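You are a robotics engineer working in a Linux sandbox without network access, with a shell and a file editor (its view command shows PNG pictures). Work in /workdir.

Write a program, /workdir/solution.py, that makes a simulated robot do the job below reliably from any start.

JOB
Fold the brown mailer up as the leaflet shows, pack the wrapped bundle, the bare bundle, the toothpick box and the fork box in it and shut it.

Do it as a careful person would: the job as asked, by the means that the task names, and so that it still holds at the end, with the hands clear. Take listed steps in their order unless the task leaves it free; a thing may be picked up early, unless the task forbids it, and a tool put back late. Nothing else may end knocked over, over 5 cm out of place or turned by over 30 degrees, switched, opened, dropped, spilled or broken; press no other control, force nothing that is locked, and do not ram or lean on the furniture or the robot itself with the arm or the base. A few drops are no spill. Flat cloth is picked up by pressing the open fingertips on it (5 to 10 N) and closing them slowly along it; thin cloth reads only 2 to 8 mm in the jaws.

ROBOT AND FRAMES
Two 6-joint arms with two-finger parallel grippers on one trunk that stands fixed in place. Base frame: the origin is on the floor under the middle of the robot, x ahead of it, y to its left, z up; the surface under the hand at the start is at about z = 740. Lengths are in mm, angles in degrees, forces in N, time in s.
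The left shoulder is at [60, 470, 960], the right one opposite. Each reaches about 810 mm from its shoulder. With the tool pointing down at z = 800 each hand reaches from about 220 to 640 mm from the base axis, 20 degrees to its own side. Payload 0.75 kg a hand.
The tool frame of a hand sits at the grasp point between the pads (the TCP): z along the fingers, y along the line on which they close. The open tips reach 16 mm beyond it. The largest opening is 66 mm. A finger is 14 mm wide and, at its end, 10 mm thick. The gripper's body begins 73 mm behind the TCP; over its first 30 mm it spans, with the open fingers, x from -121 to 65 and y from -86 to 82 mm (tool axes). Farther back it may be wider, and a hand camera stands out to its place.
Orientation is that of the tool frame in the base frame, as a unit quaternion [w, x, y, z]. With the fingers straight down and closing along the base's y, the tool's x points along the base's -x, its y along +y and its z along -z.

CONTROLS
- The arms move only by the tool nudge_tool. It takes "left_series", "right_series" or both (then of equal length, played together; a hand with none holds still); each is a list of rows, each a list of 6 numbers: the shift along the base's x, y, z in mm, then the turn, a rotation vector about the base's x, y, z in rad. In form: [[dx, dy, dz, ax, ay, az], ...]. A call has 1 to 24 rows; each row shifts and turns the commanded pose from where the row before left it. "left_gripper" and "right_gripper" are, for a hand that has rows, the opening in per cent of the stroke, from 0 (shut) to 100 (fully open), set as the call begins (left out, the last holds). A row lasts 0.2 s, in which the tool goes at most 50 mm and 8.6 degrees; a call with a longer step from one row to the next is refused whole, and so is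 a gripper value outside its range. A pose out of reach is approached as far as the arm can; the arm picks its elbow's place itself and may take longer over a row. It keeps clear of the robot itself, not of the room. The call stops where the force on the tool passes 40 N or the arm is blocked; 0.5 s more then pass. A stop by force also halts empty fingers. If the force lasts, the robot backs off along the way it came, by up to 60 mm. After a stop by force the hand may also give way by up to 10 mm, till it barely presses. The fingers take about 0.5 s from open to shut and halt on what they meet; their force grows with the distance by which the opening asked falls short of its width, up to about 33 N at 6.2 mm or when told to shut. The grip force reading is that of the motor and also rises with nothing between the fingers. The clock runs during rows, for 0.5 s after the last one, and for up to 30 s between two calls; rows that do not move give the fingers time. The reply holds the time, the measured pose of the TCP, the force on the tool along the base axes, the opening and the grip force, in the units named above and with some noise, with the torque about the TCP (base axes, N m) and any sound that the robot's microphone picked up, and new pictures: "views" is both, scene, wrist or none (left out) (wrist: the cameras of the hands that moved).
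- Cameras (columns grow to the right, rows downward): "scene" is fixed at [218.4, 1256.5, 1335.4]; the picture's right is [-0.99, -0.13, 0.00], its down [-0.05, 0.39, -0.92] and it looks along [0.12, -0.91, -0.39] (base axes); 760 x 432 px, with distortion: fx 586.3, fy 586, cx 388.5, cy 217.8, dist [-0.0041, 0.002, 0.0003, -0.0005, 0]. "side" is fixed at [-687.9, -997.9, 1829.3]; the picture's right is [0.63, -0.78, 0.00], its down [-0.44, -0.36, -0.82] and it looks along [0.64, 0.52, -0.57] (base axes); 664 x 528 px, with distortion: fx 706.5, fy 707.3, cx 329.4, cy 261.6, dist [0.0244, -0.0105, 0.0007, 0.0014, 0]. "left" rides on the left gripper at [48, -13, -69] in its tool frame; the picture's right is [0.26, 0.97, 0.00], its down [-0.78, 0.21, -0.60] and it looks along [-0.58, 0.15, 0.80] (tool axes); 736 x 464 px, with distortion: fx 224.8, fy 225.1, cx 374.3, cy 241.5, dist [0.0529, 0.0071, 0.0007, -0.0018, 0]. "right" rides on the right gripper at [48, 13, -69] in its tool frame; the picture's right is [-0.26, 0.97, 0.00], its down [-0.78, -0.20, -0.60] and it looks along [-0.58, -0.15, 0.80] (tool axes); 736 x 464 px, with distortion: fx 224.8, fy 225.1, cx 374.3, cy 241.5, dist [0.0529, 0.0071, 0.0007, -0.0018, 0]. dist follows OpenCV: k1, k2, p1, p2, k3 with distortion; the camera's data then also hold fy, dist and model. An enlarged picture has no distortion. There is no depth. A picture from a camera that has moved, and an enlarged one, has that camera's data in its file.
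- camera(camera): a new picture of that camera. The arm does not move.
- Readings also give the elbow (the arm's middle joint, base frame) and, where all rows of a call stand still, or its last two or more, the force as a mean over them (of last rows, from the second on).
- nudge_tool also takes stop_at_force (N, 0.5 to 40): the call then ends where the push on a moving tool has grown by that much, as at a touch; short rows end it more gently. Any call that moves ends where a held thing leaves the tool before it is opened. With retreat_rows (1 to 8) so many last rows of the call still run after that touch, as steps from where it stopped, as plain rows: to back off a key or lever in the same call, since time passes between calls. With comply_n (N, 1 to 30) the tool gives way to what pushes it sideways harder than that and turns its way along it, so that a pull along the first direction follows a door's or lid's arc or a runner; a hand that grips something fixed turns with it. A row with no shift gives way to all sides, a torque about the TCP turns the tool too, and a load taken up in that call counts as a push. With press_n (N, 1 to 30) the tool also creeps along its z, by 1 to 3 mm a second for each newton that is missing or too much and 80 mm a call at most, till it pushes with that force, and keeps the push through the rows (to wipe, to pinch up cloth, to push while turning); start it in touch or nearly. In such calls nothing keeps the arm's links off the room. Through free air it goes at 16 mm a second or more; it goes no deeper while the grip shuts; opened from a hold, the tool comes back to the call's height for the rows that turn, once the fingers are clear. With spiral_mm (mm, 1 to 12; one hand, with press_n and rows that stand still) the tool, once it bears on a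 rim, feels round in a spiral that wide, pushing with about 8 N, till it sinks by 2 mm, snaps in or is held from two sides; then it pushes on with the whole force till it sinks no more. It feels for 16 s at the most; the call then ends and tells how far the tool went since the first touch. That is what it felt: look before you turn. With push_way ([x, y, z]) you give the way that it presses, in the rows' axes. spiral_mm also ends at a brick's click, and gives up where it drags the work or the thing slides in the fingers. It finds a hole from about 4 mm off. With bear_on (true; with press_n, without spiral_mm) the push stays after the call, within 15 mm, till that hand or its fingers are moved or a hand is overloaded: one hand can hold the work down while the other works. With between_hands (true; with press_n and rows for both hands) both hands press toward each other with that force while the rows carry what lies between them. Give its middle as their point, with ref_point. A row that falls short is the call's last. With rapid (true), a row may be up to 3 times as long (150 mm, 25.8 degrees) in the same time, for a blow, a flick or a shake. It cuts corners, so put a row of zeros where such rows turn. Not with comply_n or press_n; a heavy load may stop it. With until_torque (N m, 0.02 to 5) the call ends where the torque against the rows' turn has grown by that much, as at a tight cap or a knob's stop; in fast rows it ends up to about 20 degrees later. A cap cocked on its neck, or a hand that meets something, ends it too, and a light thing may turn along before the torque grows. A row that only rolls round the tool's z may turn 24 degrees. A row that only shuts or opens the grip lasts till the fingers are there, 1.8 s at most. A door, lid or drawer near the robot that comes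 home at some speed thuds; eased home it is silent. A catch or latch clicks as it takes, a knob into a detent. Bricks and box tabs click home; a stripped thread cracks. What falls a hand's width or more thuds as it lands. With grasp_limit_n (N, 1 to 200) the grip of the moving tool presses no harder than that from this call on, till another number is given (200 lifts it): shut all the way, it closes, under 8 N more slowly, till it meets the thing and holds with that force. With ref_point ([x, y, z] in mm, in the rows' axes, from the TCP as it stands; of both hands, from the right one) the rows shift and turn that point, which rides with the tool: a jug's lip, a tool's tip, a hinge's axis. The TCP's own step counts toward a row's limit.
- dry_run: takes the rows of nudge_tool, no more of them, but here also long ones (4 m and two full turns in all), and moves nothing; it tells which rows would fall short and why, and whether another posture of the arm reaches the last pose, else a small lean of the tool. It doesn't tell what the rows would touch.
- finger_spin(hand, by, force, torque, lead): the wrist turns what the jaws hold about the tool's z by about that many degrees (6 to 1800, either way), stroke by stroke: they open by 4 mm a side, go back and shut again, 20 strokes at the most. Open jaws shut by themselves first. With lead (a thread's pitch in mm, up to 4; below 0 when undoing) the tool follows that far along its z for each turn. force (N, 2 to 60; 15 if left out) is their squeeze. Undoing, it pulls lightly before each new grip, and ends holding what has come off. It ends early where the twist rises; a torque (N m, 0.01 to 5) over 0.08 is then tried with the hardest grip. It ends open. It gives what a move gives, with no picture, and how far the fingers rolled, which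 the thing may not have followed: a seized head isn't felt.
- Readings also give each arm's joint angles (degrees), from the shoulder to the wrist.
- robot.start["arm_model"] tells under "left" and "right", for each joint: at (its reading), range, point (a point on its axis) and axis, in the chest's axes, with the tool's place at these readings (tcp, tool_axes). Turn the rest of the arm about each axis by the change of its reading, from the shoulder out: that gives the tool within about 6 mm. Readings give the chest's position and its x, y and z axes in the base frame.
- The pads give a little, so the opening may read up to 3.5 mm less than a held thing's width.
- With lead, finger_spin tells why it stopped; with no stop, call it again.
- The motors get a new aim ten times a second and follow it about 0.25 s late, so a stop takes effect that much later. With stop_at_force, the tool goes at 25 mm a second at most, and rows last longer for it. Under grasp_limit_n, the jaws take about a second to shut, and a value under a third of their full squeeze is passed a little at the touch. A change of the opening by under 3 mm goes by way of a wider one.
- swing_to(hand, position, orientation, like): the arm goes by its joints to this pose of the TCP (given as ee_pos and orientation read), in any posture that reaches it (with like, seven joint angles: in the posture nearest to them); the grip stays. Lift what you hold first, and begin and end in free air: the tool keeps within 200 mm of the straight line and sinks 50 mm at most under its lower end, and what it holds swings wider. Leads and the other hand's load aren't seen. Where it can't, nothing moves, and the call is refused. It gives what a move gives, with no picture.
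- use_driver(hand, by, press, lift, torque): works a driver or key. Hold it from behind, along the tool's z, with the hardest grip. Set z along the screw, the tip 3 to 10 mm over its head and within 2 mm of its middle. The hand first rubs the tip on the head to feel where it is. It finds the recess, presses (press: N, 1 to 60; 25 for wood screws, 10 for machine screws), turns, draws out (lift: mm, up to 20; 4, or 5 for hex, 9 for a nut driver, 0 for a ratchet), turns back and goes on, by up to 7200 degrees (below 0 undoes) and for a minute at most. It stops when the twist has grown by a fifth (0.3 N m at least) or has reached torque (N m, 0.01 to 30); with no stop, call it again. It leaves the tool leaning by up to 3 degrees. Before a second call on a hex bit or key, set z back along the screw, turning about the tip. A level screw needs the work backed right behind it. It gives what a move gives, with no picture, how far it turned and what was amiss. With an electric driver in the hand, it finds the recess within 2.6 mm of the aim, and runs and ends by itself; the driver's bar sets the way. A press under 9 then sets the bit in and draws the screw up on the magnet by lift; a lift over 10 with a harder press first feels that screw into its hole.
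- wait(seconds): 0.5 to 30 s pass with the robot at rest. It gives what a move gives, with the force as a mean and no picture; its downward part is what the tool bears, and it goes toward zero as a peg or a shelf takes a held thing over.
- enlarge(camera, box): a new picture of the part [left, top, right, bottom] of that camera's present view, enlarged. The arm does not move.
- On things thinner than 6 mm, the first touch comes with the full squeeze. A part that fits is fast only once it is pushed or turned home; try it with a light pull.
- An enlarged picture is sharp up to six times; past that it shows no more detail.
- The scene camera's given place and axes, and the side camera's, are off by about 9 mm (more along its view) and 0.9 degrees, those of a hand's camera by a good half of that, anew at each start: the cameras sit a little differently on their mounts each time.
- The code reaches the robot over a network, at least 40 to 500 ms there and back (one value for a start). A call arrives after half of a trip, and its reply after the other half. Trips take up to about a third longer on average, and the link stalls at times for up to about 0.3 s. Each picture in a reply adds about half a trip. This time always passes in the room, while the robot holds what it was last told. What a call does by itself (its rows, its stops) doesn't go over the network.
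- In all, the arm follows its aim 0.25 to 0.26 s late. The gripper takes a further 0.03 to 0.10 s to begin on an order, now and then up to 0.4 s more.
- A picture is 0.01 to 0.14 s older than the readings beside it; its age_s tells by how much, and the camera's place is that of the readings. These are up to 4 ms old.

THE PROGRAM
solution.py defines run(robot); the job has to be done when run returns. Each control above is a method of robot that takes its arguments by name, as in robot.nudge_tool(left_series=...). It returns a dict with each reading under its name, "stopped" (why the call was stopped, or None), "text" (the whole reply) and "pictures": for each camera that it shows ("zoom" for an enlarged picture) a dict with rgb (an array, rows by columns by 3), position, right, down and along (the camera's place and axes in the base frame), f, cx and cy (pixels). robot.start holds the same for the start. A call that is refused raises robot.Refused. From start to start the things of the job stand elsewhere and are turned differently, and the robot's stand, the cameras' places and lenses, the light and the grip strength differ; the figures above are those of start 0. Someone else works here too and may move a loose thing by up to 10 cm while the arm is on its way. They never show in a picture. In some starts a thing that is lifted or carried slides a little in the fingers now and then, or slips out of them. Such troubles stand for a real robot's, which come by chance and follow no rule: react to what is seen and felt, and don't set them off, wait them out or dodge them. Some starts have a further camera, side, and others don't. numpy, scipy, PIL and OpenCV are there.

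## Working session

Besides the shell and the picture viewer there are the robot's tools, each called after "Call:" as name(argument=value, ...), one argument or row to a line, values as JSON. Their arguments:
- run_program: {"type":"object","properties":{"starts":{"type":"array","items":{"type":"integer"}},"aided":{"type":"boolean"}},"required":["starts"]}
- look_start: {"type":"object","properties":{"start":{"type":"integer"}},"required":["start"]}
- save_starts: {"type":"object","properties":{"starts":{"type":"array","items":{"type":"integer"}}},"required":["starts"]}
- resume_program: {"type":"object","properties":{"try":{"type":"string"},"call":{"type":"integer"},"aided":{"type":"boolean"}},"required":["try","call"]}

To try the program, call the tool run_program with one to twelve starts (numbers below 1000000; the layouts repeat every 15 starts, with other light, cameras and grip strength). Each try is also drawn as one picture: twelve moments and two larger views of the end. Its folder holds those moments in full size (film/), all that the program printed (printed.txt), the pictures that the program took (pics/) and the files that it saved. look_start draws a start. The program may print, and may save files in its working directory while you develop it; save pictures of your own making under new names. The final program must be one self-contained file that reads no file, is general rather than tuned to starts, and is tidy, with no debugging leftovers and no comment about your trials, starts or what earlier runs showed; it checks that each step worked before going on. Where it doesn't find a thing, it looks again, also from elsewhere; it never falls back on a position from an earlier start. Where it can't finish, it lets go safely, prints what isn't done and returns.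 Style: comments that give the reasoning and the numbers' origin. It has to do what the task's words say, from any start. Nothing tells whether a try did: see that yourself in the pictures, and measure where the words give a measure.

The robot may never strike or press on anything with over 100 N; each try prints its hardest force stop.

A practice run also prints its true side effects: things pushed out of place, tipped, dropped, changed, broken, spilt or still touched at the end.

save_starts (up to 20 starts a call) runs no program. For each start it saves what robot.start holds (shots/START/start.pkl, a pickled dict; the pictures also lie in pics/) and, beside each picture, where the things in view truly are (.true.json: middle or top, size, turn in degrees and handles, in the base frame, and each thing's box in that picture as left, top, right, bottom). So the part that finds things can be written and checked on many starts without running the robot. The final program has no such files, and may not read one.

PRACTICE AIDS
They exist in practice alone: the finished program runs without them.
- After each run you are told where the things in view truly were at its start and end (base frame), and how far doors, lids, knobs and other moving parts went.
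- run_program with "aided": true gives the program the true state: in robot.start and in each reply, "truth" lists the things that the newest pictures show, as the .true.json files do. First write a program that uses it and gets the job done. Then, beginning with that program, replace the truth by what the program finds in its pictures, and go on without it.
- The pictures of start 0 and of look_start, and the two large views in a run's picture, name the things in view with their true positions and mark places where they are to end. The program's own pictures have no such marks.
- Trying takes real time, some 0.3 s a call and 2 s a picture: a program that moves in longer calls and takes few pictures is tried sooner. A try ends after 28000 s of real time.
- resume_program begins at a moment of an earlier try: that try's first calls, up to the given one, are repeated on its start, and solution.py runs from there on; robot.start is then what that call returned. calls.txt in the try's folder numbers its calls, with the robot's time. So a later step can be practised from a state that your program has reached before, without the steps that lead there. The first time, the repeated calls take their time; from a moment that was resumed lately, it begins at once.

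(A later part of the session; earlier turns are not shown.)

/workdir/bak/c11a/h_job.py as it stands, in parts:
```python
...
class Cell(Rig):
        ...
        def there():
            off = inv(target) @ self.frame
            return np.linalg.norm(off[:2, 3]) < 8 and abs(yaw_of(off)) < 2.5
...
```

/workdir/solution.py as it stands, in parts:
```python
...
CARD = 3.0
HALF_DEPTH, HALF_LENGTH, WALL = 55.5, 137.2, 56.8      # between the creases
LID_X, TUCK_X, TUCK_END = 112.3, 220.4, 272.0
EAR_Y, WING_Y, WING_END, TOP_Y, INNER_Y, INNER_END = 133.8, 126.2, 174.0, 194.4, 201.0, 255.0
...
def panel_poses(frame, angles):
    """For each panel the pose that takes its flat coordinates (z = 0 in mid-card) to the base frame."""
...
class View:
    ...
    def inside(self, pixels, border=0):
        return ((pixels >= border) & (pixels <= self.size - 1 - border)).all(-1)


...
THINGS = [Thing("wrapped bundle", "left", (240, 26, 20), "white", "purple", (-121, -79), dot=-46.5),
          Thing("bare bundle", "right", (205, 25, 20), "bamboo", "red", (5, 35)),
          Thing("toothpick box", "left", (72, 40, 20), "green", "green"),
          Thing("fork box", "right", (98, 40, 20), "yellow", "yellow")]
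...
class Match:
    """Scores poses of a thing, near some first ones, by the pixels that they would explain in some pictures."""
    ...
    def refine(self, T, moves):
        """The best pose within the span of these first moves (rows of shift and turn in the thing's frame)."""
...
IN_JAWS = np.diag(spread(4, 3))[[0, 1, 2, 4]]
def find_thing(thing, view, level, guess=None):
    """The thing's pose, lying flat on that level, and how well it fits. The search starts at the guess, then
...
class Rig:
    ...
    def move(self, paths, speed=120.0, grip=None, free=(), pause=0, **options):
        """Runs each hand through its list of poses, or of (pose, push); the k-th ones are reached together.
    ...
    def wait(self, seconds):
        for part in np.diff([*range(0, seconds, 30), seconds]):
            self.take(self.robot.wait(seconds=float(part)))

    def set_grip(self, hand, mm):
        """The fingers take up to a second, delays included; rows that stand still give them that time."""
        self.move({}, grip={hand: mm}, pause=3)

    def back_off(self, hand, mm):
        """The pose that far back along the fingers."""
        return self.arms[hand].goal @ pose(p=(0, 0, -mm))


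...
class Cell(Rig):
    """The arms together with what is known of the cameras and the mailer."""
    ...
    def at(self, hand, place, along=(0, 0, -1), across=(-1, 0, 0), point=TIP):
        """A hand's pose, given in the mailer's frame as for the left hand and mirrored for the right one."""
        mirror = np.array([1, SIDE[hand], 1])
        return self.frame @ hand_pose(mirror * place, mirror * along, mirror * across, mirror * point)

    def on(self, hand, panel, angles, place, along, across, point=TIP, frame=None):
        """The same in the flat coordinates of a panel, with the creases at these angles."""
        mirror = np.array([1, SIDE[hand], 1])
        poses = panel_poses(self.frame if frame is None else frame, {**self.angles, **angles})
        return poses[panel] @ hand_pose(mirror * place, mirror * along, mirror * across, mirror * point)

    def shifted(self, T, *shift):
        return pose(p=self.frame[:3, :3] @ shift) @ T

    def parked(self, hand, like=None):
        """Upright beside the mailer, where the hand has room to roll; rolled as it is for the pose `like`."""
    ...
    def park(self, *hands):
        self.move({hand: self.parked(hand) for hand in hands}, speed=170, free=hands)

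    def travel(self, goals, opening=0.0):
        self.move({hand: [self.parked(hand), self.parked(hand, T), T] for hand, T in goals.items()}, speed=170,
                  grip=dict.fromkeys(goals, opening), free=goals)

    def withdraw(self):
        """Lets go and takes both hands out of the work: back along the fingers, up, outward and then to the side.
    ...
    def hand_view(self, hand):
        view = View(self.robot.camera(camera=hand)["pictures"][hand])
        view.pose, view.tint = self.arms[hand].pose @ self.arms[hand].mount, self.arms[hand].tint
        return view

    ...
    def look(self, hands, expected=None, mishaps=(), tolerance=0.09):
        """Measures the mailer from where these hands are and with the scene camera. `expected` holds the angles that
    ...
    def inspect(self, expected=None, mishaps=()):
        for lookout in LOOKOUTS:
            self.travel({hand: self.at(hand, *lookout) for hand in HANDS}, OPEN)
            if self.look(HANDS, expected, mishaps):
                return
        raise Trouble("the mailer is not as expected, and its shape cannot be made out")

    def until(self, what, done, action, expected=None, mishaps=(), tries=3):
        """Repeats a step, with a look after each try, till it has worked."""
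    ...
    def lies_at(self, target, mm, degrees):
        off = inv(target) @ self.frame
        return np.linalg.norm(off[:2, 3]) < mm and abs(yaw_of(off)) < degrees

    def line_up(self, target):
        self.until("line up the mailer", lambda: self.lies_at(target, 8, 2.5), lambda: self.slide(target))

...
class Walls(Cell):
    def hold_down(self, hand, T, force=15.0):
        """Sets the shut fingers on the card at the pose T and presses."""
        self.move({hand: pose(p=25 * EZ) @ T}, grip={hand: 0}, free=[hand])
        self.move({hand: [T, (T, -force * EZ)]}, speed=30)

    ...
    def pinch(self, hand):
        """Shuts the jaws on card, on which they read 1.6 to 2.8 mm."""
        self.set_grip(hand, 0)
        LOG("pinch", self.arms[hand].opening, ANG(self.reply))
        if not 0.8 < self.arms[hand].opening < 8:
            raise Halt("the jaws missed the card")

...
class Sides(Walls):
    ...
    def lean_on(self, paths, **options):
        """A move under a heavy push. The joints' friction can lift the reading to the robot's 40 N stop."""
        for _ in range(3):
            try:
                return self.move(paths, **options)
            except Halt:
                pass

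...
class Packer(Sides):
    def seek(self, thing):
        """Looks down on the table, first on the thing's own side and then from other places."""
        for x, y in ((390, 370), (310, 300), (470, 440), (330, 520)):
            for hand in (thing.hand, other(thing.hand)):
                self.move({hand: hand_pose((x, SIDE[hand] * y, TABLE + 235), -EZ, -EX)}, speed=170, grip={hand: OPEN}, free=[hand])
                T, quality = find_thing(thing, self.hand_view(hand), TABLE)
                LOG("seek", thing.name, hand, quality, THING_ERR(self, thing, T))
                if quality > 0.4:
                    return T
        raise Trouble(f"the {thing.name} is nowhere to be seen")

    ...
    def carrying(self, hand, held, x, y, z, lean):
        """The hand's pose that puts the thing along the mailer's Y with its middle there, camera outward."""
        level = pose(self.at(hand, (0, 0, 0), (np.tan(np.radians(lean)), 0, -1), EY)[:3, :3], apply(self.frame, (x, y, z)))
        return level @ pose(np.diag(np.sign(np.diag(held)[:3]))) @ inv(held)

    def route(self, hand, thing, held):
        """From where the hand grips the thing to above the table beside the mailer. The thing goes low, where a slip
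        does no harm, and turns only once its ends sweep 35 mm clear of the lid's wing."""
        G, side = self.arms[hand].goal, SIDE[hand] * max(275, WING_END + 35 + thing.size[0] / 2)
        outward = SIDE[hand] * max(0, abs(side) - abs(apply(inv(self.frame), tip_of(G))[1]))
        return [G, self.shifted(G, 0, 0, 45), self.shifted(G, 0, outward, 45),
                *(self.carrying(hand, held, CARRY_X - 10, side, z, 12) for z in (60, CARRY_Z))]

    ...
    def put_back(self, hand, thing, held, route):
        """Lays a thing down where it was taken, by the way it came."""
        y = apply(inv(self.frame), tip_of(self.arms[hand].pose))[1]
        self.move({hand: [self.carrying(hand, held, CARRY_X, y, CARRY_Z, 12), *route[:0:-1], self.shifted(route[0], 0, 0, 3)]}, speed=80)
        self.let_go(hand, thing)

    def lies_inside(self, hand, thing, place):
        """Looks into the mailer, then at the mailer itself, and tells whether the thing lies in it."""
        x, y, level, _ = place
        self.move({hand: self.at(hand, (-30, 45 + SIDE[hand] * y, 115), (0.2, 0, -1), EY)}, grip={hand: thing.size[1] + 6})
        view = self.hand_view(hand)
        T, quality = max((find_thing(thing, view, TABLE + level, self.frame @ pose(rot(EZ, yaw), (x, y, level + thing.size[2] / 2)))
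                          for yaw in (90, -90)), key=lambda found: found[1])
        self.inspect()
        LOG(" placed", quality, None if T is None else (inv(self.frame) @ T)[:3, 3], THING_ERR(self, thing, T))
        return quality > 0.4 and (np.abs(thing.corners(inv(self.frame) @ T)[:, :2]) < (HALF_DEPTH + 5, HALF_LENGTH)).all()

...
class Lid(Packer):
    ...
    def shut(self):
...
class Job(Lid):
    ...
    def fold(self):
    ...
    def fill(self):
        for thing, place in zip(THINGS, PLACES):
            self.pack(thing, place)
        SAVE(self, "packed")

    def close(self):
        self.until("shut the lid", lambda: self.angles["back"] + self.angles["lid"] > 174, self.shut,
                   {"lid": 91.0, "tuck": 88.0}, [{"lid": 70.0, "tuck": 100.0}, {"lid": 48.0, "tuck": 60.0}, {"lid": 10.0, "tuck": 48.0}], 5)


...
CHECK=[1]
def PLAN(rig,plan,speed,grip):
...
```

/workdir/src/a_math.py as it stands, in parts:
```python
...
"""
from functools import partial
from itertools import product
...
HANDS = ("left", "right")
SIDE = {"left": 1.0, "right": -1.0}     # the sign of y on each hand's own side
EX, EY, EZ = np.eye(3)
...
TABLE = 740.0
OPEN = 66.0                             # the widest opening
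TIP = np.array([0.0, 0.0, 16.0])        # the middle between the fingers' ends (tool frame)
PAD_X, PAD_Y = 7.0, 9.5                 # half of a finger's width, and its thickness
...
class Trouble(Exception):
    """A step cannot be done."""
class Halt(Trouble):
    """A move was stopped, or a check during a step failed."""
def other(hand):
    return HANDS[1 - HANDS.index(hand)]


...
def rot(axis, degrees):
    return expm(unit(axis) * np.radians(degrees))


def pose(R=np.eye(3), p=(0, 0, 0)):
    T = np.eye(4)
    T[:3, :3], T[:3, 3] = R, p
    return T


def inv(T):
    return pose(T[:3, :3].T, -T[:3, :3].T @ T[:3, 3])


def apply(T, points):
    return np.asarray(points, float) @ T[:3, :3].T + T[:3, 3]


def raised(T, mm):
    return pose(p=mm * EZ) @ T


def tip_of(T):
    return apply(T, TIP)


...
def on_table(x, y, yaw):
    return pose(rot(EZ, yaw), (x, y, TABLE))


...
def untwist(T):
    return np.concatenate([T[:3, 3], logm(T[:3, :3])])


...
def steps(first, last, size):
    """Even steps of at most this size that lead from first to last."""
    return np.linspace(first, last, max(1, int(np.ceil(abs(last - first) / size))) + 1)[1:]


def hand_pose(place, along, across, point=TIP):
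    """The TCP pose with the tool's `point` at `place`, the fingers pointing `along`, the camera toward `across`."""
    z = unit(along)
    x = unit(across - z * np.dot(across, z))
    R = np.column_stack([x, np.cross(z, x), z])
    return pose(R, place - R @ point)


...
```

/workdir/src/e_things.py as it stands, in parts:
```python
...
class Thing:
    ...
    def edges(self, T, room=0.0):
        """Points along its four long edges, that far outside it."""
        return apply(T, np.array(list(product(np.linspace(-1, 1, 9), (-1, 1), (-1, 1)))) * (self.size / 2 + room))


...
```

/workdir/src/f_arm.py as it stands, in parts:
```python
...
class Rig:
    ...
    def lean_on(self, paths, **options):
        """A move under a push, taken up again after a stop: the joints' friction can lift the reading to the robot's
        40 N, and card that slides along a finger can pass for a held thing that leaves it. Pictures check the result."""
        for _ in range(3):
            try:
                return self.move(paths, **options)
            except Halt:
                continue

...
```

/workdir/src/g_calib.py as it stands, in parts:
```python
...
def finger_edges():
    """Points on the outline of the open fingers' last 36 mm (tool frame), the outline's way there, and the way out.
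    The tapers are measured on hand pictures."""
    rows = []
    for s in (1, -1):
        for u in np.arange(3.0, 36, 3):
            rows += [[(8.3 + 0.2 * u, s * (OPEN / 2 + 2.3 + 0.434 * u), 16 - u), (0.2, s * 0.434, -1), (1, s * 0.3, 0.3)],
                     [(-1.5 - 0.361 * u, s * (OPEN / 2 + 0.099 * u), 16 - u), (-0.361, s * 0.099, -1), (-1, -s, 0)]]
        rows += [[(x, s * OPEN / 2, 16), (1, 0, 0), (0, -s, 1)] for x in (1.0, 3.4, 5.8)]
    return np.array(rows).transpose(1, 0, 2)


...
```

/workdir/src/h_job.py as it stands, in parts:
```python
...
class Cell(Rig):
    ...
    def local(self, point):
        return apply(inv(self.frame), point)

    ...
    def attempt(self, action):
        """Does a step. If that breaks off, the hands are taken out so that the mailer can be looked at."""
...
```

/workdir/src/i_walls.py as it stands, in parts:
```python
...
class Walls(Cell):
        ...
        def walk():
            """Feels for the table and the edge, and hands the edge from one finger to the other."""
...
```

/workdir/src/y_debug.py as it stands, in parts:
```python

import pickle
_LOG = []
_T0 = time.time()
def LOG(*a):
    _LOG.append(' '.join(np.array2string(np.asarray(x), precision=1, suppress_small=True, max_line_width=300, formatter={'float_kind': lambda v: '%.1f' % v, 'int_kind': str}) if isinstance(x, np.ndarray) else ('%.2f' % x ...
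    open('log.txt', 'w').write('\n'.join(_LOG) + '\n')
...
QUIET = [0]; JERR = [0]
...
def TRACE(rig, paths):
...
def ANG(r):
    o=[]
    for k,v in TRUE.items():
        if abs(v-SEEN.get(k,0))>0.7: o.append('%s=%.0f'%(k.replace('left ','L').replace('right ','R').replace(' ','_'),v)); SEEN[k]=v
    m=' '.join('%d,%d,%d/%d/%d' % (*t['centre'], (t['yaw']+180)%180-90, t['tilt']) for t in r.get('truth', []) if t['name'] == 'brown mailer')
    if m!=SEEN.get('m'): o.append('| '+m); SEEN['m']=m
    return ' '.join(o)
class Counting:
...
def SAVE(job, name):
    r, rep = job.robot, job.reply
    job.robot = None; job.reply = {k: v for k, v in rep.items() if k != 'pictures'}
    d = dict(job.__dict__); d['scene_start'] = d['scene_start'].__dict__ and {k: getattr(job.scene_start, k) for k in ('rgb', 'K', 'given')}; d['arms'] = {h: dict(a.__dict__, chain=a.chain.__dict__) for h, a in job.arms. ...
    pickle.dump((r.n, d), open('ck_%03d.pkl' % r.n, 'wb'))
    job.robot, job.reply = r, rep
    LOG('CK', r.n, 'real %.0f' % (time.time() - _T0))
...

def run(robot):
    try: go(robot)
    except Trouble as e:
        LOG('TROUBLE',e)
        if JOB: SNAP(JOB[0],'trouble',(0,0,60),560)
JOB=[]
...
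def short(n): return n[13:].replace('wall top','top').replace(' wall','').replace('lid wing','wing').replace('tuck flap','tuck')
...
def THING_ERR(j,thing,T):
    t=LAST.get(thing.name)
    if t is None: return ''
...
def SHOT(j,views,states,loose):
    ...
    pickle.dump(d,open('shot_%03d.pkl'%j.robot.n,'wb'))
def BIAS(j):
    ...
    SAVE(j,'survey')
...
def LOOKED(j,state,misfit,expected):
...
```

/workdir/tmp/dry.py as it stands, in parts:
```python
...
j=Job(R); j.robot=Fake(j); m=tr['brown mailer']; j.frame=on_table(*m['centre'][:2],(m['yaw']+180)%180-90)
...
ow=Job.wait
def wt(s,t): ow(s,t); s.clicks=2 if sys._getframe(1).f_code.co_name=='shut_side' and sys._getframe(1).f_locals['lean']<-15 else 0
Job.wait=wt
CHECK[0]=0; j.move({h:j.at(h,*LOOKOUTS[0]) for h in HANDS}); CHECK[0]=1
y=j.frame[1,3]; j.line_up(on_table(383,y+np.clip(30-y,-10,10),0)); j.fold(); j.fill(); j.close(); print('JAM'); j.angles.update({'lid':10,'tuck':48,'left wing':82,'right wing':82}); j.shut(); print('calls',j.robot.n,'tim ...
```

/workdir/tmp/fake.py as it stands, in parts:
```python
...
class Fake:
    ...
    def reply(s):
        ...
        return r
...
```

```bash
cd /workdir; cat > src/k_pack.py <<'EOF'


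# ---------------------------------------------------------------------------
# Packing
# ---------------------------------------------------------------------------
# For each thing: where its middle ends (X, Y), the level it lies on, and how far the hand leans back to keep
# its body off the upright lid. The bundles lie side by side and the boxes on them, clear of tuck flap and wings.
PLACES = ((33, 0, CARD, 30), (-2, 0, CARD, 13), (15, 58, CARD + 20, 22), (15, -45, CARD + 20, 22))
# A carried thing's middle (X, Z): 35 mm clear of the walls, as it may slide and tilt in the jaws.
CARRY_X, CARRY_Z = -15.0, 105.0
# A thing's true pose matches with a quality of 0.6 to 0.95, a wrong one with under 0.2.
SURE = 0.4


class Packer(Sides):
    def within(self, points, margin=0.0):
        """Which points are over the mailer's floor."""
        return (np.abs(self.local(points)[..., :2]) < (HALF_DEPTH + margin, HALF_LENGTH)).all(-1)

    def seek(self, thing):
        """Looks down on the table, first on the thing's own side and then from other places."""
        for x, y in ((390, 370), (310, 300), (470, 440), (330, 520)):
            for hand in (thing.hand, other(thing.hand)):
                above = hand_pose((x, SIDE[hand] * y, TABLE + 235), -EZ, -EX)
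                self.move({hand: above}, speed=170, grip={hand: OPEN}, free=[hand])
                T, quality = find_thing(thing, self.hand_view(hand), TABLE)
                LOG("seek", thing.name, hand, quality, THING_ERR(self, thing, T))
                if quality > SURE and not self.within(T[:3, 3]):
                    return T
        return None

    def grasp(self, thing, T):
        """The hand across the thing's middle with its fingers 3 mm over the table, and the way along the thing.
        The camera is toward the robot. Far out the hand leans back to reach."""
        way = T[:3, 0] * np.sign(T[0, 0])
        lean = np.radians(np.interp(T[0, 3], (400, 600), (0, 18)))
        return hand_pose(T[:3, 3] - (7 - PAD_X * np.sin(lean)) * EZ, np.tan(lean) * way - EZ, -way), way

    def pick(self, hand, thing, T):
        """Comes down on the thing in two steps with a look at each, and starts over if it has been moved.
        Returns its pose in the tool frame, or None if it is not in the jaws."""
        step, opening = 0, thing.size[1] + 22
        for _ in range(6):
            G, way = self.grasp(thing, T)
            back, up = ((min(60, T[0, 3] - 290), 105), (0, 38))[step]
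            self.move({hand: pose(p=up * EZ - back * way) @ G}, grip={hand: opening}, free=[hand], pause=1)
            seen, quality = find_thing(thing, self.hand_view(hand), TABLE, T)
            LOG(" look", step, quality, THING_ERR(self, thing, seen))
            if quality < SURE + 0.05:
                return None
            moved, T = np.linalg.norm(seen[:3, 3] - T[:3, 3]), seen
            step = step + 1 if moved < (30, 8)[step] else 0
            if step == 2:
                break
        else:
            return None
        # The fingers feel for the table, so that they take the thing's whole height.
        G = self.grasp(thing, T)[0]
        self.move({hand: [raised(G, 22), G, (G, -5 * EZ), (G, -1.5 * EZ)]}, speed=50)
        self.set_grip(hand, 0)
        LOG(" gripped", (inv(self.arms[hand].pose) @ T)[:3, 3], self.arms[hand].opening, THING_ERR(self, thing, T))
        if not self.holds(hand, thing):
            self.set_grip(hand, opening)
            return None
        return inv(self.arms[hand].pose) @ T

    def holds(self, hand, thing):
        """The pads give, so the opening reads up to 3.5 mm less than the thing's width."""
        return abs(self.arms[hand].opening - thing.size[1] + 1.5) < 3.5

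    def in_jaws(self, hand, thing, held):
        """The thing's pose in the tool frame, measured anew: it may have slid. The fingers can hide its markings."""
        view, tool = self.hand_view(hand), self.arms[hand].pose
        match = Match(thing, view, [tool @ held], 18)
        T = match.refine(tool @ held, IN_JAWS)
        LOG(" in jaws", match.quality(T, False), (inv(tool) @ T)[:3, 3], np.degrees(untwist(inv(tool @ held) @ T)[4]), THING_ERR(self, thing, T))
        return inv(tool) @ T if match.quality(T, marks=False) > 0.55 else held

    def carrying(self, hand, held, x, y, z, lean=12):
        """The hand's pose that puts the thing along the mailer's Y with its middle there, camera outward."""
        R = self.at(hand, (0, 0, 0), (np.tan(np.radians(lean)), 0, -1), EY)[:3, :3]
        return pose(R, apply(self.frame, (x, y, z))) @ pose(np.diag(np.sign(np.diag(held)[:3]))) @ inv(held)

    def route(self, hand, thing, held):
        """From where the hand grips the thing to above the table beside the mailer. The thing goes low, where a slip
        does no harm, and turns only once its ends sweep 35 mm clear of the lid's wing."""
        G, side = self.arms[hand].goal, max(275, WING_END + 35 + thing.size[0] / 2)
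        outward = SIDE[hand] * max(0, side - abs(self.local(tip_of(G))[1]))
        return [G, raised(G, 45), self.shifted(G, 0, outward, 45),
                *(self.carrying(hand, held, CARRY_X - 10, SIDE[hand] * side, z) for z in (60, CARRY_Z))]

    def put(self, hand, thing, held, place, route):
        x, y, level, lean = place
        self.move({hand: route[1]}, speed=60)
        self.move({hand: route[2:] + [self.carrying(hand, held, CARRY_X, y, z) for z in (CARRY_Z, 85)]},
                  speed=130, free=[hand])
        held = self.in_jaws(hand, thing, held)
        # The thing comes down till its near edge, or the finger there, is 1 to 2 mm from what it is to lie on.
        # It tips flat from there when the jaws open.
        s, c = np.sin(np.radians(lean)), np.cos(np.radians(lean))
        width, height = thing.size[1:] / 2
        z = level + max(width * s + height * c + 2, (width + PAD_Y + 3) * s + (TIP[2] - held[2, 3]) * c + 1)
        x += width * c - height * s - width
        stages = ((CARRY_X, y, 80), (x - 6, y, z + 8, lean - 3), (x, y, z, lean))
        self.move({hand: [self.carrying(hand, held, *stage) for stage in stages]}, speed=60)
        self.let_go(hand, thing)

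    def let_go(self, hand, thing):
        self.set_grip(hand, thing.size[1] + 6)
        self.move({hand: self.back_off(hand, 25)}, speed=40)

    def put_back(self, hand, thing, held, route):
        """Lays a thing down where it was taken, by the way it came."""
        tip = tip_of(self.arms[hand].pose)
        path = [*route[:0:-1], raised(route[0], 3)]
        if np.linalg.norm(tip - tip_of(route[0])) < 60:
            path = path[-2:]
        elif tip[2] > TABLE + 65 or self.within(tip):
            path.insert(0, self.carrying(hand, held, CARRY_X, self.local(tip)[1], CARRY_Z))
        else:
            path = path[1:]
        for T in path:
            self.lean_on({hand: T}, speed=80)
        self.let_go(hand, thing)

    def lies_inside(self, hand, thing, place):
        """Looks into the mailer, then at the mailer itself, and tells whether the thing lies in it."""
        x, y, level, _ = place
        guesses = [self.frame @ pose(rot(EZ, yaw), (x, y, level + thing.size[2] / 2)) for yaw in (90, -90)]
        for spot in ((-30, 45 + SIDE[hand] * y, 115), (-45, 75 + SIDE[hand] * y, 150)):
            self.move({hand: self.at(hand, spot, (0.2, 0, -1), EY)}, grip={hand: thing.size[1] + 6})
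            view = self.hand_view(hand)
            T, quality = max((find_thing(thing, view, TABLE + level, guess) for guess in guesses),
                             key=lambda found: found[1])
            if quality > SURE:
                break
        self.inspect()
        LOG(" placed", quality, None if T is None else (inv(self.frame) @ T)[:3, 3], THING_ERR(self, thing, T))
        return quality > SURE and self.within(thing.edges(T), 5).all()

    def fetch(self, hand, thing, T, place):
        """Takes a thing into the mailer, and tells whether it may have got there."""
        route = None
        try:
            held = self.pick(hand, thing, T)
            if held is None:
                self.move({hand: raised(self.arms[hand].goal, 60)})
                return False
            route = self.route(hand, thing, held)
            self.put(hand, thing, held, place, route)
        except Trouble as trouble:
            print(f"Carrying the {thing.name} broke off:", trouble)
            LOG("HALT", trouble, self.local(tip_of(self.arms[hand].pose)), THING_ERR(self, thing, None))
            if route and self.holds(hand, thing):
                self.put_back(hand, thing, held, route)
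            self.withdraw()
            self.inspect()
            self.travel({hand: self.at(hand, (-30, 200, 130), (0.2, 0, -1), EY)})
        return True

    def pack(self, thing, place):
        for _ in range(5):
            LOG("STEP", thing.name, "t=%.0f" % self.reply["time_s"])
            self.park(*HANDS)
            T = self.seek(thing)
            if T is None:       # it is not on the table, so it can only be in the mailer
                hand = thing.hand
                self.travel({hand: self.at(hand, (-30, 200, 130), (0.2, 0, -1), EY)})
            else:
                hand = "left" if T[1, 3] > self.frame[1, 3] else "right"
            if (T is None or self.fetch(hand, thing, T, place)) and self.lies_inside(hand, thing, place):
                return
            if T is None:
                raise Trouble(f"the {thing.name} is nowhere to be seen")
        raise Trouble(f"the {thing.name} has not got into the mailer in 5 tries")
EOF
cat > src/l_lid.py <<'EOF'


# ---------------------------------------------------------------------------
# Wings, tuck flap and lid
# ---------------------------------------------------------------------------
LID = TUCK_X - LID_X
HINGE = np.array([HALF_DEPTH, -98, WALL + CARD / 2])    # a point on the lid's crease, in line with the right fingers
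FORK = 42.0     # an opening at which one finger is on the tuck flap while the other is over the lid


def spoke(angle):
    """A direction in the mailer's cross-section, counted from its X over the top. A shut lid points along 180."""
    return np.array([np.cos(np.radians(angle)), 0, np.sin(np.radians(angle))])


class Lid(Packer):
    def __init__(self, robot):
        super().__init__(robot)
        # A wing that rests at 80 degrees or less lands on the side wall's hem instead of going inside.
        self.wing_least = 85.0
        self.wing_aims = dict.fromkeys(HANDS, 135.0)

    def overhang(self):
        """The X of the tuck flap's edge, which a hand over the mailer has to keep in front of."""
        return apply(panel_poses(np.eye(4), self.angles)["tuck"], (TUCK_END, 0, 0))[0]

    def hold_front(self, hand):
        """Holds the floor down in the strip that the packed things leave free at the front. Returns the way out."""
        T = self.at(hand, (-35, 0, CARD), (np.interp(self.overhang(), (0, 50), (0.08, -0.06)), -0.2, -1), EX)
        way_out = [T, raised(T, 68), self.shifted(T, min(0, self.overhang() - 50), 0, 85)]
        self.travel({hand: way_out[2]})
        self.move({hand: way_out[1]})
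        self.hold_down(hand, T, 22.0)
        return way_out

    def wing_finger(self, hand, angle, gap=0.0):
        """The shut fingers' end against a wing's outer face, and the push that turns the wing. The lid and the back
        wall give elastically under that push, by up to 5 and 4 degrees, and the fingers follow them."""
        load = np.interp(angle, (0, 15, 45, 90, 135), (0, 0.6, 0.5, 0.2, -0.6))
        angles = {**self.angles, f"{hand} wing": angle, "lid": self.angles["lid"] + 8 * load,
                  "back": self.angles["back"] + 6 * max(load, 0)}
        wing = panel_poses(self.frame, angles)[f"{hand} wing"]
        R = self.at(hand, (0, 0, 0), (np.interp(angle, (0, 135), (-0.35, 0.4)), -1, -0.3), EZ)[:3, :3]
        stout = np.abs(wing[:3, 2] @ R[:, :2]) @ (PAD_X, PAD_Y)
        place = apply(wing, (176, SIDE[hand] * (WING_Y + 36), -CARD / 2 - stout - gap))
        return pose(R, place - R @ TIP), wing[:3, 2] * np.interp(angle, (0, 15, 90, 135, 150), (0, 4, 3, 4, 6))

    def fold_wing(self, hand):
        rest, aim = self.angles[f"{hand} wing"], self.wing_aims[hand]
        self.park(hand)
        way_out = self.hold_front(other(hand))
        first = self.wing_finger(hand, rest, 14)[0]
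        self.move({hand: [raised(first, 40) @ pose(p=(0, 0, -60)), first]}, grip={hand: 0}, free=[hand])
        self.move({hand: [self.wing_finger(hand, a) for a in steps(rest, aim, 10)]}, speed=40)
        self.wait(15)
        LOG(hand, "wing", aim, ANG(self.reply))
        self.move({hand: [self.wing_finger(hand, a)[0] for a in steps(aim, 68, 13)]}, speed=50)
        self.move({hand: self.back_off(hand, 60)}, speed=90)
        self.park(hand)
        self.move({other(hand): way_out}, speed=90)
        self.park(other(hand))

    def measure_wing(self, name):
        """A folded wing's angle shows best from above the mailer's middle."""
        self.inspect({name: 87.0, "back": 88.0})
        self.park("right")
        self.travel({"left": self.at("left", (min(10, self.overhang() - 50), 0, 175), (0.36, -0.15, -1), EX)}, OPEN)
        self.look(["left"], {name: self.angles[name]})
        self.move({"left": self.shifted(self.arms["left"].goal, -60, 0, 0)})

    def make_wings(self):
        """A wing bent too far would stop the tuck flap, so each is brought up to its angle in passes."""
        for _ in range(4):
            for hand in ("right", "left"):
                name = f"{hand} wing"
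                if self.angles[name] >= self.wing_least:
                    continue
                LOG("STEP", name, "t=%.0f" % self.reply["time_s"])
                self.attempt(partial(self.fold_wing, hand))
                self.measure_wing(name)
                if self.angles[name] > 55:      # else the fingers have slipped, and the aim was not at fault
                    more = (self.wing_least + 4 - self.angles[name]) / 0.6
                    self.wing_aims[hand] = min(self.wing_aims[hand] + more, 160)
                SAVE(self, "")
        if min(self.angles[f"{hand} wing"] for hand in HANDS) < 80:
            raise Trouble("the lid's wings do not stay folded")

    def set_backstop(self):
        """Sets the right fingers' end on the table behind the back wall, so that the mailer can neither slide nor tip
        that way. The hand leans away from the lid and its wing."""
        def behind(gap=0.0, up=0.0):
            return self.at("right", (68 + gap, 103, 6.5 + up), (-0.5, -0.65, -1), (-0.42, -1, 0))
        self.travel({"right": self.shifted(behind(20, 15), 0, -70, 30)})
        self.move({"right": behind(14, 15)}, free=["right"])
        self.move({"right": [behind(0, 3), (behind(), -15 * EZ)]}, speed=25)

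    def break_lid(self):
        """Pinches the tuck flap from the side and bends first its crease to 96 degrees, then the lid's to 54.
        They stay at about 54 and 32. Under 50, a finger could not push on the flap without sliding off."""
        def grip(lid, tuck, out=0.0):
            angles = {"lid": lid, "tuck": tuck, "back": max(self.angles["back"], np.interp(lid, (0, 15), (80, 90)))}
            return self.on("left", "tuck", angles, (TUCK_X + 28, 102 + out, 0), -EY, EX)
        lid, tuck = self.angles["lid"], self.angles["tuck"]
        self.travel({"left": grip(lid, tuck, 45)}, 44)
        self.move({"left": grip(lid, tuck)}, speed=60)
        self.pinch("left")
        self.move({"left": [(grip(lid + s * (16 - lid), tuck + s * (96 - tuck)), -10 * EZ) for s in steps(0, 1, 0.1)]},
                  speed=50)
        LOG("tuck bent", ANG(self.reply))
        self.wait(10)
        self.move({"left": [(grip(a, np.interp(a, (16, 25, 54), (96, 82, 62))), -np.interp(a, (16, 40), (10, 5)) * EZ)
                            for a in steps(16, 54, 6)]}, speed=30)
        LOG("lid bent", ANG(self.reply))
        self.wait(12)
        self.move({"left": [grip(54 - 22 * s, 62 - 8 * s) for s in steps(0, 1, 0.2)]}, speed=50)
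        self.set_grip("left", 22)
        self.move({"left": grip(32, 54, 50)}, speed=60)
        self.move({"left": self.at("left", (-50, 240, 190))})
        if not self.look(["left"], {"lid": 32.0, "tuck": 54.0}, tolerance=0.15) or self.angles["lid"] < 20:
            raise Halt("the lid has not stayed bent")
        SAVE(self, "broken")

    def fork(self, place, lean, tip):
        """The left hand with its jaws along X and its wrist toward the robot; `tip` is a point between the fingers'
        ends, in mm from their middle toward the lid."""
        return self.at("left", place, (np.tan(np.radians(lean)), -0.15, -1), EY, TIP + tip * EY)

    def on_tuck(self, lid, tuck, lean, shift=0.0):
        """The near finger's end half way along the tuck flap's outer face; `lid` and `tuck` are their directions."""
        proud = CARD / 2 + PAD_Y * max(0, np.sin(np.radians(180 + lean - tuck)))
        place = HINGE + shift * EX + LID * spoke(lid) + 26 * spoke(tuck) - proud * spoke(tuck + 90)
        return self.fork(place, lean, -FORK / 2)

    def on_lid(self, lid, reach, lean):
        """The far finger's end on the lid, that far from the tuck flap's crease."""
        return self.fork(HINGE + (LID - reach) * spoke(lid) + CARD / 2 * spoke(lid - 90), lean, FORK / 2)

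    def close_lid(self):
        """By the panels' sizes, the tuck flap's edge reaches the front wall with the lid at 152 degrees, and passes
        inside only if the flap is bent by over 98. So the near finger bends it to 102 while it draws the lid down,
        and to 113 over the wall. From 162 degrees on the wall holds the flap, and the far finger presses the lid."""
        stop, arm, axes = self.arms["right"].goal, self.arms["left"], self.frame[:3, :3]
        lid = self.angles["back"] + self.angles["lid"]
        tuck, last = lid + self.angles["tuck"], np.clip(lid + 5, 142, 149)
        strain = np.zeros(3)

        def steer(T, push):
            """Goes to T, and aims the next move beyond its goal by most of what this one fell short."""
            hold = axes @ (-0.8 * max(0, push[0]), 0, -15)
            self.lean_on({"left": (self.shifted(T, *strain), axes @ push), "right": (stop, hold)}, speed=25)
            miss = (tip_of(T) - tip_of(arm.pose)) @ axes
            strain[:] = np.clip(strain + 0.7 * miss * (1, 0, 1), -18, 18)
            LOG(" miss", miss, "strain", strain[::2], ANG(self.reply))
        first = self.on_tuck(lid, tuck, 20, WALL * np.cos(np.radians(self.angles["back"])))
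        self.move({"left": [self.at("left", (-50, 230, 220), across=EY), raised(first, 35)]},
                  speed=170, grip={"left": FORK}, free=["left"])
        self.move({"left": raised(first, 4)}, speed=40)
        for s in steps(0, 1, 0.125):
            angle = tuck + s * (last + 102 - tuck)
            steer(self.on_tuck(lid + s ** 0.6 * (last - lid), angle, 20 - 10 * s, 3 * s),
                  (2 + 4 * s) * spoke(angle + 90))
        self.look([], {"lid": last - self.angles["back"], "tuck": 100.0})     # the push may have moved the mailer
        for deeper in (0, 4, 8):
            for angle in (last + 1, last + 2, *steps(last + 2, 162, 3.5)):
                steer(self.on_tuck(angle, angle + 113, max(angle - 142.5, 4), deeper),
                      6 * spoke(angle + 203) + np.interp(angle, (142, 150), (2, 5)) * spoke(angle + 90))
            LOG("crossed")
            # A hand that is held up by 15 mm has the flap's edge standing on the wall.
            if strain[2] > -15:
                break
        else:
            return
        for s in steps(0, 1, 0.25):
            steer(self.on_lid(162 + 10 * s, 42 - 14 * s, 19.5 * (1 - s)), 4 * (1 - s) * EX + 6 * spoke(252 + 10 * s))
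        self.press_lid(self.local(apply(arm.pose, TIP + FORK / 2 * EY)), FORK / 2, 60)

    def press_lid(self, place, tip, opening):
        """Presses the lid down to the rim and holds it while its crease sets; friction keeps it there."""
        for z, force in ((place[2] - 2, 6), (60, 7), (58, 16)):
            self.lean_on({"left": (self.fork((*place[:2], z), 0, tip), -force * EZ)}, speed=20, grip={"left": opening})
        LOG("err", (tip_of(self.arms["left"].pose) - tip_of(self.arms["left"].goal)) @ self.frame[:3, :3], ANG(self.reply))
        self.wait(30)

    def leave_lid(self):
        """Straight up, so that a lid that springs open again cannot catch on the fingers."""
        T = self.arms["left"].goal
        self.lean_on({"left": T}, speed=30)
        self.lean_on({"left": [raised(T, 20), self.shifted(T, -10, 0, TABLE + 175 - tip_of(T)[2])]}, speed=40)

    def shut_lid(self):
        """Goes on from whatever state the lid is in."""
        back, lid, tuck = (self.angles[name] for name in ("back", "lid", "tuck"))
        home = on_table(WORK_X, WORK_Y, WORK_YAW)
        self.park("left")
        if back + lid > 154 and lid + tuck > 160:       # the flap is inside the wall already
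            self.travel({"left": self.fork((-20, -20, 125), 0, 0), "right": self.parked("right")})
            self.press_lid((-20, -20, 100), 0, 0)
            self.leave_lid()
            return
        if lid < 25:
            if tuck > 25:       # the flap was bent but not the lid: a wing has caught on a side wall
                self.wing_least += 4
                self.wing_aims = {hand: min(aim + 5, 160) for hand, aim in self.wing_aims.items()}
            self.line_up(home)
            self.make_wings()
        elif not self.lies_at(home, 20, 6):
            self.line_up(home)
        self.set_backstop()
        stop = self.arms["right"].goal
        if self.angles["lid"] < 25 or self.angles["tuck"] < 47:
            self.break_lid()
        try:
            self.close_lid()
        finally:
            self.leave_lid()
        self.move({"right": [stop, self.shifted(stop, 8, -40, 25)]}, speed=30)
        self.move({"left": self.at("left", (-50, 230, 170), across=EY), "right": self.shifted(stop, 8, -130, 90)})

    def make_lid(self):
        """Within 6 degrees of level, the lid has its wings and its tuck flap inside."""
        # What is left if the step breaks off: the lid half in, sprung open again, or not yet bent.
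        mishaps = [{"lid": lid, "tuck": tuck} for lid, tuck in ((70, 100), (48, 60), (10, 48))]
        self.until(lambda: self.angles["back"] + self.angles["lid"] > 174, self.shut_lid,
                   {"lid": 91.0, "tuck": 88.0}, mishaps, tries=5)
EOF
cat > src/m_main.py <<'EOF'


# ---------------------------------------------------------------------------
# The job
# ---------------------------------------------------------------------------
AGENDA = [("find the mailer", Cell.find),
          ("fold up the front and back wall", Walls.make_long_walls),
          *((f"fold in the {hand} ears", partial(Sides.make_ears, hand=hand)) for hand in HANDS),
          *((f"lock the {hand} side wall", partial(Sides.make_side, hand=hand)) for hand in HANDS[::-1]),
          *((f"pack the {thing.name}", partial(Packer.pack, thing=thing, place=place))
            for thing, place in zip(THINGS, PLACES)),
          ("shut the lid", Lid.make_lid)]


def run(robot):
    """Each step ends with a look from beside the mailer, so the hands are clear when the last one returns."""
    cell, left = None, list(AGENDA)
    try:
        cell = Lid(robot)
        while left:
            left[0][1](cell)
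            print("Done:", left.pop(0)[0])
    except Exception as error:      # whatever it is, the hands must not stay in the work
        print("Stopped:", error)
        print("Not done:", ", ".join(name for name, _ in left))
        LOG("TROUBLE", __import__("traceback").format_exc())
        if cell is not None and cell.frame is not None:
            with suppress(robot.Refused):
                cell.withdraw()
EOF
sed -i 's/^from functools import partial$/from contextlib import suppress\nfrom functools import partial/' src/a_math.py
python3 - <<'EOF'
import re
p='/workdir/src/y_debug.py'; s=open(p).read()
s=s.replace("import pickle\n","import pickle, time\n",1)
s=s.replace("""def run(robot):
    try: go(robot)
""","""def KEEP(rig, reply):
    rig.reply = reply
    for h, a in rig.arms.items(): a.force = np.array(reply[h + '_ft_force'])
class Job(Lid):
    def __init__(s, robot):
        super().__init__(robot); KEEP(s, robot.start); JOB.append(s)
    def do(s, first=0, last=None):
        for name, step in AGENDA[first:last]: step(s)
_run = run
def run(robot):
    try: go(robot)
""")
open(p,'w').write(s)
EOF
cat > exp/full.py <<'EOF'


def go(robot):
    global Lid
    QUIET[0]=1; CHECK[0]=0; Lid=Job
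    _run(Counting(robot))
    LOG('END',*[THING_ERR(JOB[0],t,None) for t in THINGS],'real %.0f'%(time.time()-_T0))
EOF
cat > final.py <<'EOF'
"""Builds the final solution.py from src/[a-m]_*.py without the debug lines."""
import glob, re, sys
DEBUG = re.compile(r"^\s*(if [^:]*: )?(LOG|SAVE|SHOT|LOOKED|BIAS|PLAN|TRACE|KEEP)\(")
text = "".join(open(f).read() for f in sorted(glob.glob("/workdir/src/[a-m]_*.py")))
lines = [l for l in text.split("\n") if not DEBUG.match(l)]
out = sys.argv[1] if len(sys.argv) > 1 else "/workdir/solution.py"
open(out, "w").write("\n".join(lines))
compile("\n".join(lines), out, "exec")
for k, l in enumerate(lines):
    if len(l) > 120: print("long", k + 1, len(l), l[:60])
print(len(lines), "lines")
EOF
python3 final.py tmp/final_try.py; python3 -m pyflakes tmp/final_try.py 2>&1 | head; cat tmp/geom.py | head -20; cat tmp/util.py | head -40
```

```text
long 960 121         40 N, and card that slides along a finger can pass f
long 993 122             rows += [[(8.3 + 0.2 * u, s * (OPEN / 2 + 2.3 + 
2025 lines
python3.13: No module named pyflakes
exec(open('/workdir/tmp/util.py').read())
from scipy.spatial import cKDTree, ConvexHull
def _box(x,y,z): return np.array([(a,b,c) for a in x for b in y for c in z],float)
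def _surf(V,d=3.5):
    H=ConvexHull(V); out=[]
    for t in V[H.simplices]:
        n=int(max(np.linalg.norm(t[0]-t[1]),np.linalg.norm(t[0]-t[2]),np.linalg.norm(t[1]-t[2]))/d)+1
        a,b=np.meshgrid(np.arange(n+1),np.arange(n+1)); k=a+b<=n
        out.append(t[0]+a[k,None]/n*(t[1]-t[0])+b[k,None]/n*(t[2]-t[0]))
    P=np.concatenate(out); return P[np.unique(np.round(P/(d*.7)).astype(int),axis=0,return_index=True)[1]]
PAD=_box((-7,7),(0,9.5),(16,-20.5))
FING=_box((-17.8,14),(1.5,23.3),(-20.5,-44)); FING2=_box((-25.7,25.7),(4,25.3),(-44,-73))
def _cyl(r,z0,z1): return np.array([(r*np.cos(a),r*np.sin(a),z) for a in np.arange(8)*np.pi/4 for z in (z0,z1)])
def _fixed(s): return {'rail':_box((-21,21),(-82,82),(-73,-99)),'plate':_box((-34,34),(-35,35),(-95,-99)),'cube':_box((39,65),(-s*13-13,-s*13+13),(-67,-93)),'motor':_box((-39,14),(-23,23),(-88,-133)),
   'd405':np.array([(x,y,z) for x,z in ((-118,-114),(-103,-90),(-62,-113),(-76,-138),(-38,-133),(-38,-115)) for y in (-23,23)],float),'wrist':_cyl(40,-133,-225)}
_S={'pad':_surf(PAD,2),'fing':_surf(FING),'fing2':_surf(FING2)}; _F={h:{k:(V,_surf(V,4.5)) for k,V in _fixed(SIDE[h]).items()} for h in HANDS}
_FORE=_cyl(36,0,300); _FORES=_surf(_FORE,9)
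_start=pickle.load(open('/workdir/shots/0/start.pkl','rb')); CH={h:Chain(_start,h) for h in HANDS}; 
def parts(hand,T,g=0,q=None):
    out={}
import json, glob, pickle, sys
sys.path.insert(0,'/workdir/tmp')
for _f in sorted(glob.glob('/workdir/src/[a-y]_*.py')): exec(compile(open(_f).read(),_f,'exec'))
np.set_printoptions(precision=2,suppress=True,linewidth=200)
def loadpic(p):
    j=json.load(open(p[:-4]+'.json')); j['rgb']=cv2.imread(p)[...,::-1]; return j
def true_frame(things):
    T={t['name']:t for t in things}
    c=np.array(T['brown mailer']['centre'][:2]); yaw=np.radians(T['brown mailer']['yaw']+90)
    F={'left inner wall':(0,201),'right inner wall':(0,-201),'left outer wall':(0,137.2),'right outer wall':(0,-137.2),'left wall top':(0,194.4),'right wall top':(0,-194.4),'front wall':(-55.5,0),'back wall':(55.5,0),'left front ear':(-84.7,133.8),'right front ear':(-84.7,-133.8),'left back ear':(84.7,133.8),'right back ear':(84.7,-133.8)}
    A=[(0,0)];B=[c]
    for n,p in F.items():
        if 'brown mailer '+n in T: A.append(p);B.append(T['brown mailer '+n]['pivot'][:2])
    A=np.array(A,float);B=np.array(B,float); a=A-A.mean(0); b=B-B.mean(0)
    yaw=np.arctan2((a[:,0]*b[:,1]-a[:,1]*b[:,0]).sum(),(a*b).sum()); R=rot(EZ,np.degrees(yaw))
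    return pose(R,np.append(B.mean(0)-R[:2,:2]@A.mean(0),740))
def draw(view,frame,angles,im=None,col=(0,255,0),scale=1):
    if im is None: im=cv2.resize(np.ascontiguousarray(view.rgb[...,::-1]),None,fx=scale,fy=scale,interpolation=cv2.INTER_CUBIC)
    P=panel_poses(frame,angles)
    for n in NAMES:
        c=np.array(PANELS[n][3],float); pts=np.concatenate([np.linspace(a,b,12) for a,b in zip(c,np.roll(c,-1,0))])
        W=apply(P[n],np.c_[pts,np.zeros(len(pts))]); uv,d=view.project(W)
        k,t=cast(P,view.pose[:3,3],W-view.pose[:3,3]); vis=(t>0.985)&(d>5)
        uv=(uv+0.5)*scale-0.5
        for i in range(len(uv)-1):
            if vis[i] and vis[i+1] and np.abs(uv[i:i+2]).max()<5000: cv2.line(im,tuple(np.round(uv[i]*8).astype(int)),tuple(np.round(uv[i+1]*8).astype(int)),col,1,cv2.LINE_AA,3)
    return im
def tile(ims,cols,path,w=None):
    w=w or ims[0].shape[1]; h=int(ims[0].shape[0]*w/ims[0].shape[1])
    def fit(m):
        k=min(w/m.shape[1],h/m.shape[0]); m=cv2.resize(m,(int(m.shape[1]*k),int(m.shape[0]*k)),interpolation=cv2.INTER_AREA); o=np.zeros((h,w,3),np.uint8); o[:m.shape[0],:m.shape[1]]=m; return o
    ims=[fit(m) for m in ims]
    while len(ims)%cols: ims.append(np.zeros_like(ims[0]))
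    cv2.imwrite(path,np.vstack([np.hstack(ims[i:i+cols]) for i in range(0,len(ims),cols)]))
def load_shot(p):
    d=pickle.load(open(p,'rb')); V=[]
    for v in d['views']:
        K=v['K']; T=v['pose']
        w=View(dict(rgb=cv2.imdecode(v['png'],1),f=K[0,0],fy=K[1,1],cx=K[0,2],cy=K[1,2],right=T[:3,0],down=T[:3,1],along=T[:3,2],position=T[:3,3])); w.tint=v['tint']; V.append(w)
    d['V']=V; d['tangles']={**d['states'][0][1],**{k:v for k,v in d['true'].items() if k in HINGES}}
```

```bash
cd /workdir; python3 - <<'EOF'
p='src/f_arm.py'; s=open(p).read()
a='''        """A move under a push, taken up again after a stop: the joints' friction can lift the reading to the robot's
        40 N, and card that slides along a finger can pass for a held thing that leaves it. Pictures check the result."""'''
b='''        """A move under a push, taken up again after a stop: the joints' friction can lift the reading to the robot's
        40 N, and card that slides along a finger can pass for a held thing leaving it. Pictures check the result."""'''
assert a in s; open(p,'w').write(s.replace(a,b))
p='src/g_calib.py'; s=open(p).read()
a=s[s.index("            rows += [[(8.3"):s.index("        rows += [[(x, s * OPEN")]
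b='''            z = TIP[2] - u
            rows += [[(8.3 + 0.2 * u, s * (OPEN / 2 + 2.3 + 0.434 * u), z), (0.2, s * 0.434, -1), (1, s * 0.3, 0.3)],
                     [(-1.5 - 0.361 * u, s * (OPEN / 2 + 0.099 * u), z), (-0.361, s * 0.099, -1), (-1, -s, 0)]]
'''
s=s.replace(a,b).replace("[(x, s * OPEN / 2, 16), (1, 0, 0)","[(x, s * OPEN / 2, TIP[2]), (1, 0, 0)")
open(p,'w').write(s)
p='tmp/dry.py'; s=open(p).read()
s=s.replace("=='shut_side'","=='hook_side'").replace("y=j.frame[1,3]; j.line_up(on_table(383,y+np.clip(30-y,-10,10),0)); j.fold(); j.fill(); j.close();","j.do(1);").replace("j.shut()","j.shut_lid()")
open(p,'w').write(s)
EOF
cat > tmp/unused.py <<'EOF'
import ast,sys,builtins,re,collections
src=open(sys.argv[1]).read(); t=ast.parse(src)
defs=collections.Counter(); uses=collections.Counter()
for n in ast.walk(t):
    if isinstance(n,(ast.FunctionDef,ast.ClassDef)): defs[n.name]+=1
    elif isinstance(n,ast.Name): (defs if isinstance(n.ctx,ast.Store) else uses)[n.id]+=1
    elif isinstance(n,ast.Attribute): (defs if isinstance(n.ctx,ast.Store) else uses)[n.attr]+=1
    elif isinstance(n,ast.arg): defs[n.arg]+=1
    elif isinstance(n,ast.alias): defs[(n.asname or n.name)]+=1
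    elif isinstance(n,ast.ExceptHandler) and n.name: defs[n.name]+=1
print('unused',[d for d in defs if not uses[d]])
print('undefined',sorted({n.id for n in ast.walk(t) if isinstance(n,ast.Name) and not defs[n.id] and not hasattr(builtins,n.id)}))
top={x.id for n in t.body if isinstance(n,ast.Assign) for tt in n.targets for x in ast.walk(tt) if isinstance(x,ast.Name)}|{n.name for n in t.body if isinstance(n,(ast.FunctionDef,ast.ClassDef))}
for f in ast.walk(t):
    if isinstance(f,ast.FunctionDef):
        st={n.id for n in ast.walk(f) if isinstance(n,ast.Name) and isinstance(n.ctx,ast.Store)}|{a.arg for a in f.args.args}
        ld={n.id for n in ast.walk(f) if isinstance(n,ast.Name) and isinstance(n.ctx,ast.Load)}
        if st-ld-{'_','self'}: print(f.name,'unused local',st-ld-{'_','self'})
        if st&top: print(f.name,'shadows',st&top)
selfattrs={n.attr for n in ast.walk(t) if isinstance(n,ast.Attribute) and isinstance(n.value,ast.Name) and n.value.id in('self','arm','view','thing','cell')}
print('undefined attrs',[a for a in selfattrs if not defs[a]])
EOF
python3 final.py tmp/final_try.py; python3 tmp/unused.py tmp/final_try.py; timeout 550 python3 tmp/dry.py 4 2>&1 | tail -70 | cut -c1-200
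```

```text
2026 lines
unused ['run', '_']
undefined []
grasp unused local {'thing'}
walk unused local {'level', 'radius'}
undefined attrs ['astype']
STEP slide t=3
STEP fold_long_walls t=19
  NEAR fold_long_walls:fold_front_wall:135 #26 L pad/back 0@2/18
  NEAR fold_front_wall:bend:126 #28 R cube/right front ear 3@9/10
  NEAR fold_front_wall:bend:126 #29 R cube/right front ear 4@0/15
STEP fold_ears t=263
  NEAR attempt:fold_ears:42 #66 L rail/table 24@4/5
STEP fold_ears t=339
  NEAR attempt:fold_ears:42 #86 R rail/table 25@4/5
STEP fold_side t=415
STEP fold_side t=586
  NEAR lock_side:lean_on:155 #170 L rail/lid 4@8/16
STEP wrapped bundle t=762
STEP bare bundle t=797
STEP toothpick box t=833
STEP fork box t=864
STEP shut_lid t=898
STEP slide t=900
STEP right wing t=916
STEP left wing t=997
  NEAR shut_lid:set_backstop:95 #285 R d405/table 22@8/9
  NEAR attempt:shut_lid:216 #327 R d405/table 22@0/13
JAM
STEP right wing t=1255
  NEAR fold_wing:hold_front:32 #335 L cube/tuck 0@2/3
  NEAR attempt:fold_wing:60 #344 L cube/tuck 0@11/15
STEP left wing t=1332
  NEAR fold_wing:hold_front:32 #355 R cube/tuck 0@2/3
  NEAR attempt:fold_wing:60 #365 R cube/tuck 0@11/15
STEP right wing t=1415
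  NEAR fold_wing:hold_front:32 #375 L cube/tuck 0@2/3
  NEAR attempt:fold_wing:60 #384 L cube/tuck 0@11/15
STEP left wing t=1487
  NEAR fold_wing:hold_front:32 #395 R cube/tuck 0@2/3
  NEAR attempt:fold_wing:60 #405 R cube/tuck 0@11/15
STEP right wing t=1571
  NEAR fold_wing:hold_front:32 #415 L cube/tuck 0@2/3
  NEAR attempt:fold_wing:60 #424 L cube/tuck 0@11/15
STEP left wing t=1644
  NEAR fold_wing:hold_front:32 #435 R cube/tuck 0@2/3
  NEAR attempt:fold_wing:60 #445 R cube/tuck 0@11/15
STEP right wing t=1728
  NEAR fold_wing:hold_front:32 #455 L cube/tuck 0@2/3
  NEAR attempt:fold_wing:60 #464 L cube/tuck 0@11/15
STEP left wing t=1801
  NEAR fold_wing:hold_front:32 #475 R cube/tuck 0@2/3
  NEAR attempt:fold_wing:60 #485 R cube/tuck 0@11/15
  NEAR shut_lid:set_backstop:95 #495 R d405/table 22@8/9
  NEAR <module>:shut_lid:216 #535 R d405/table 22@0/13
calls 536 time 2036.7999999999977
```

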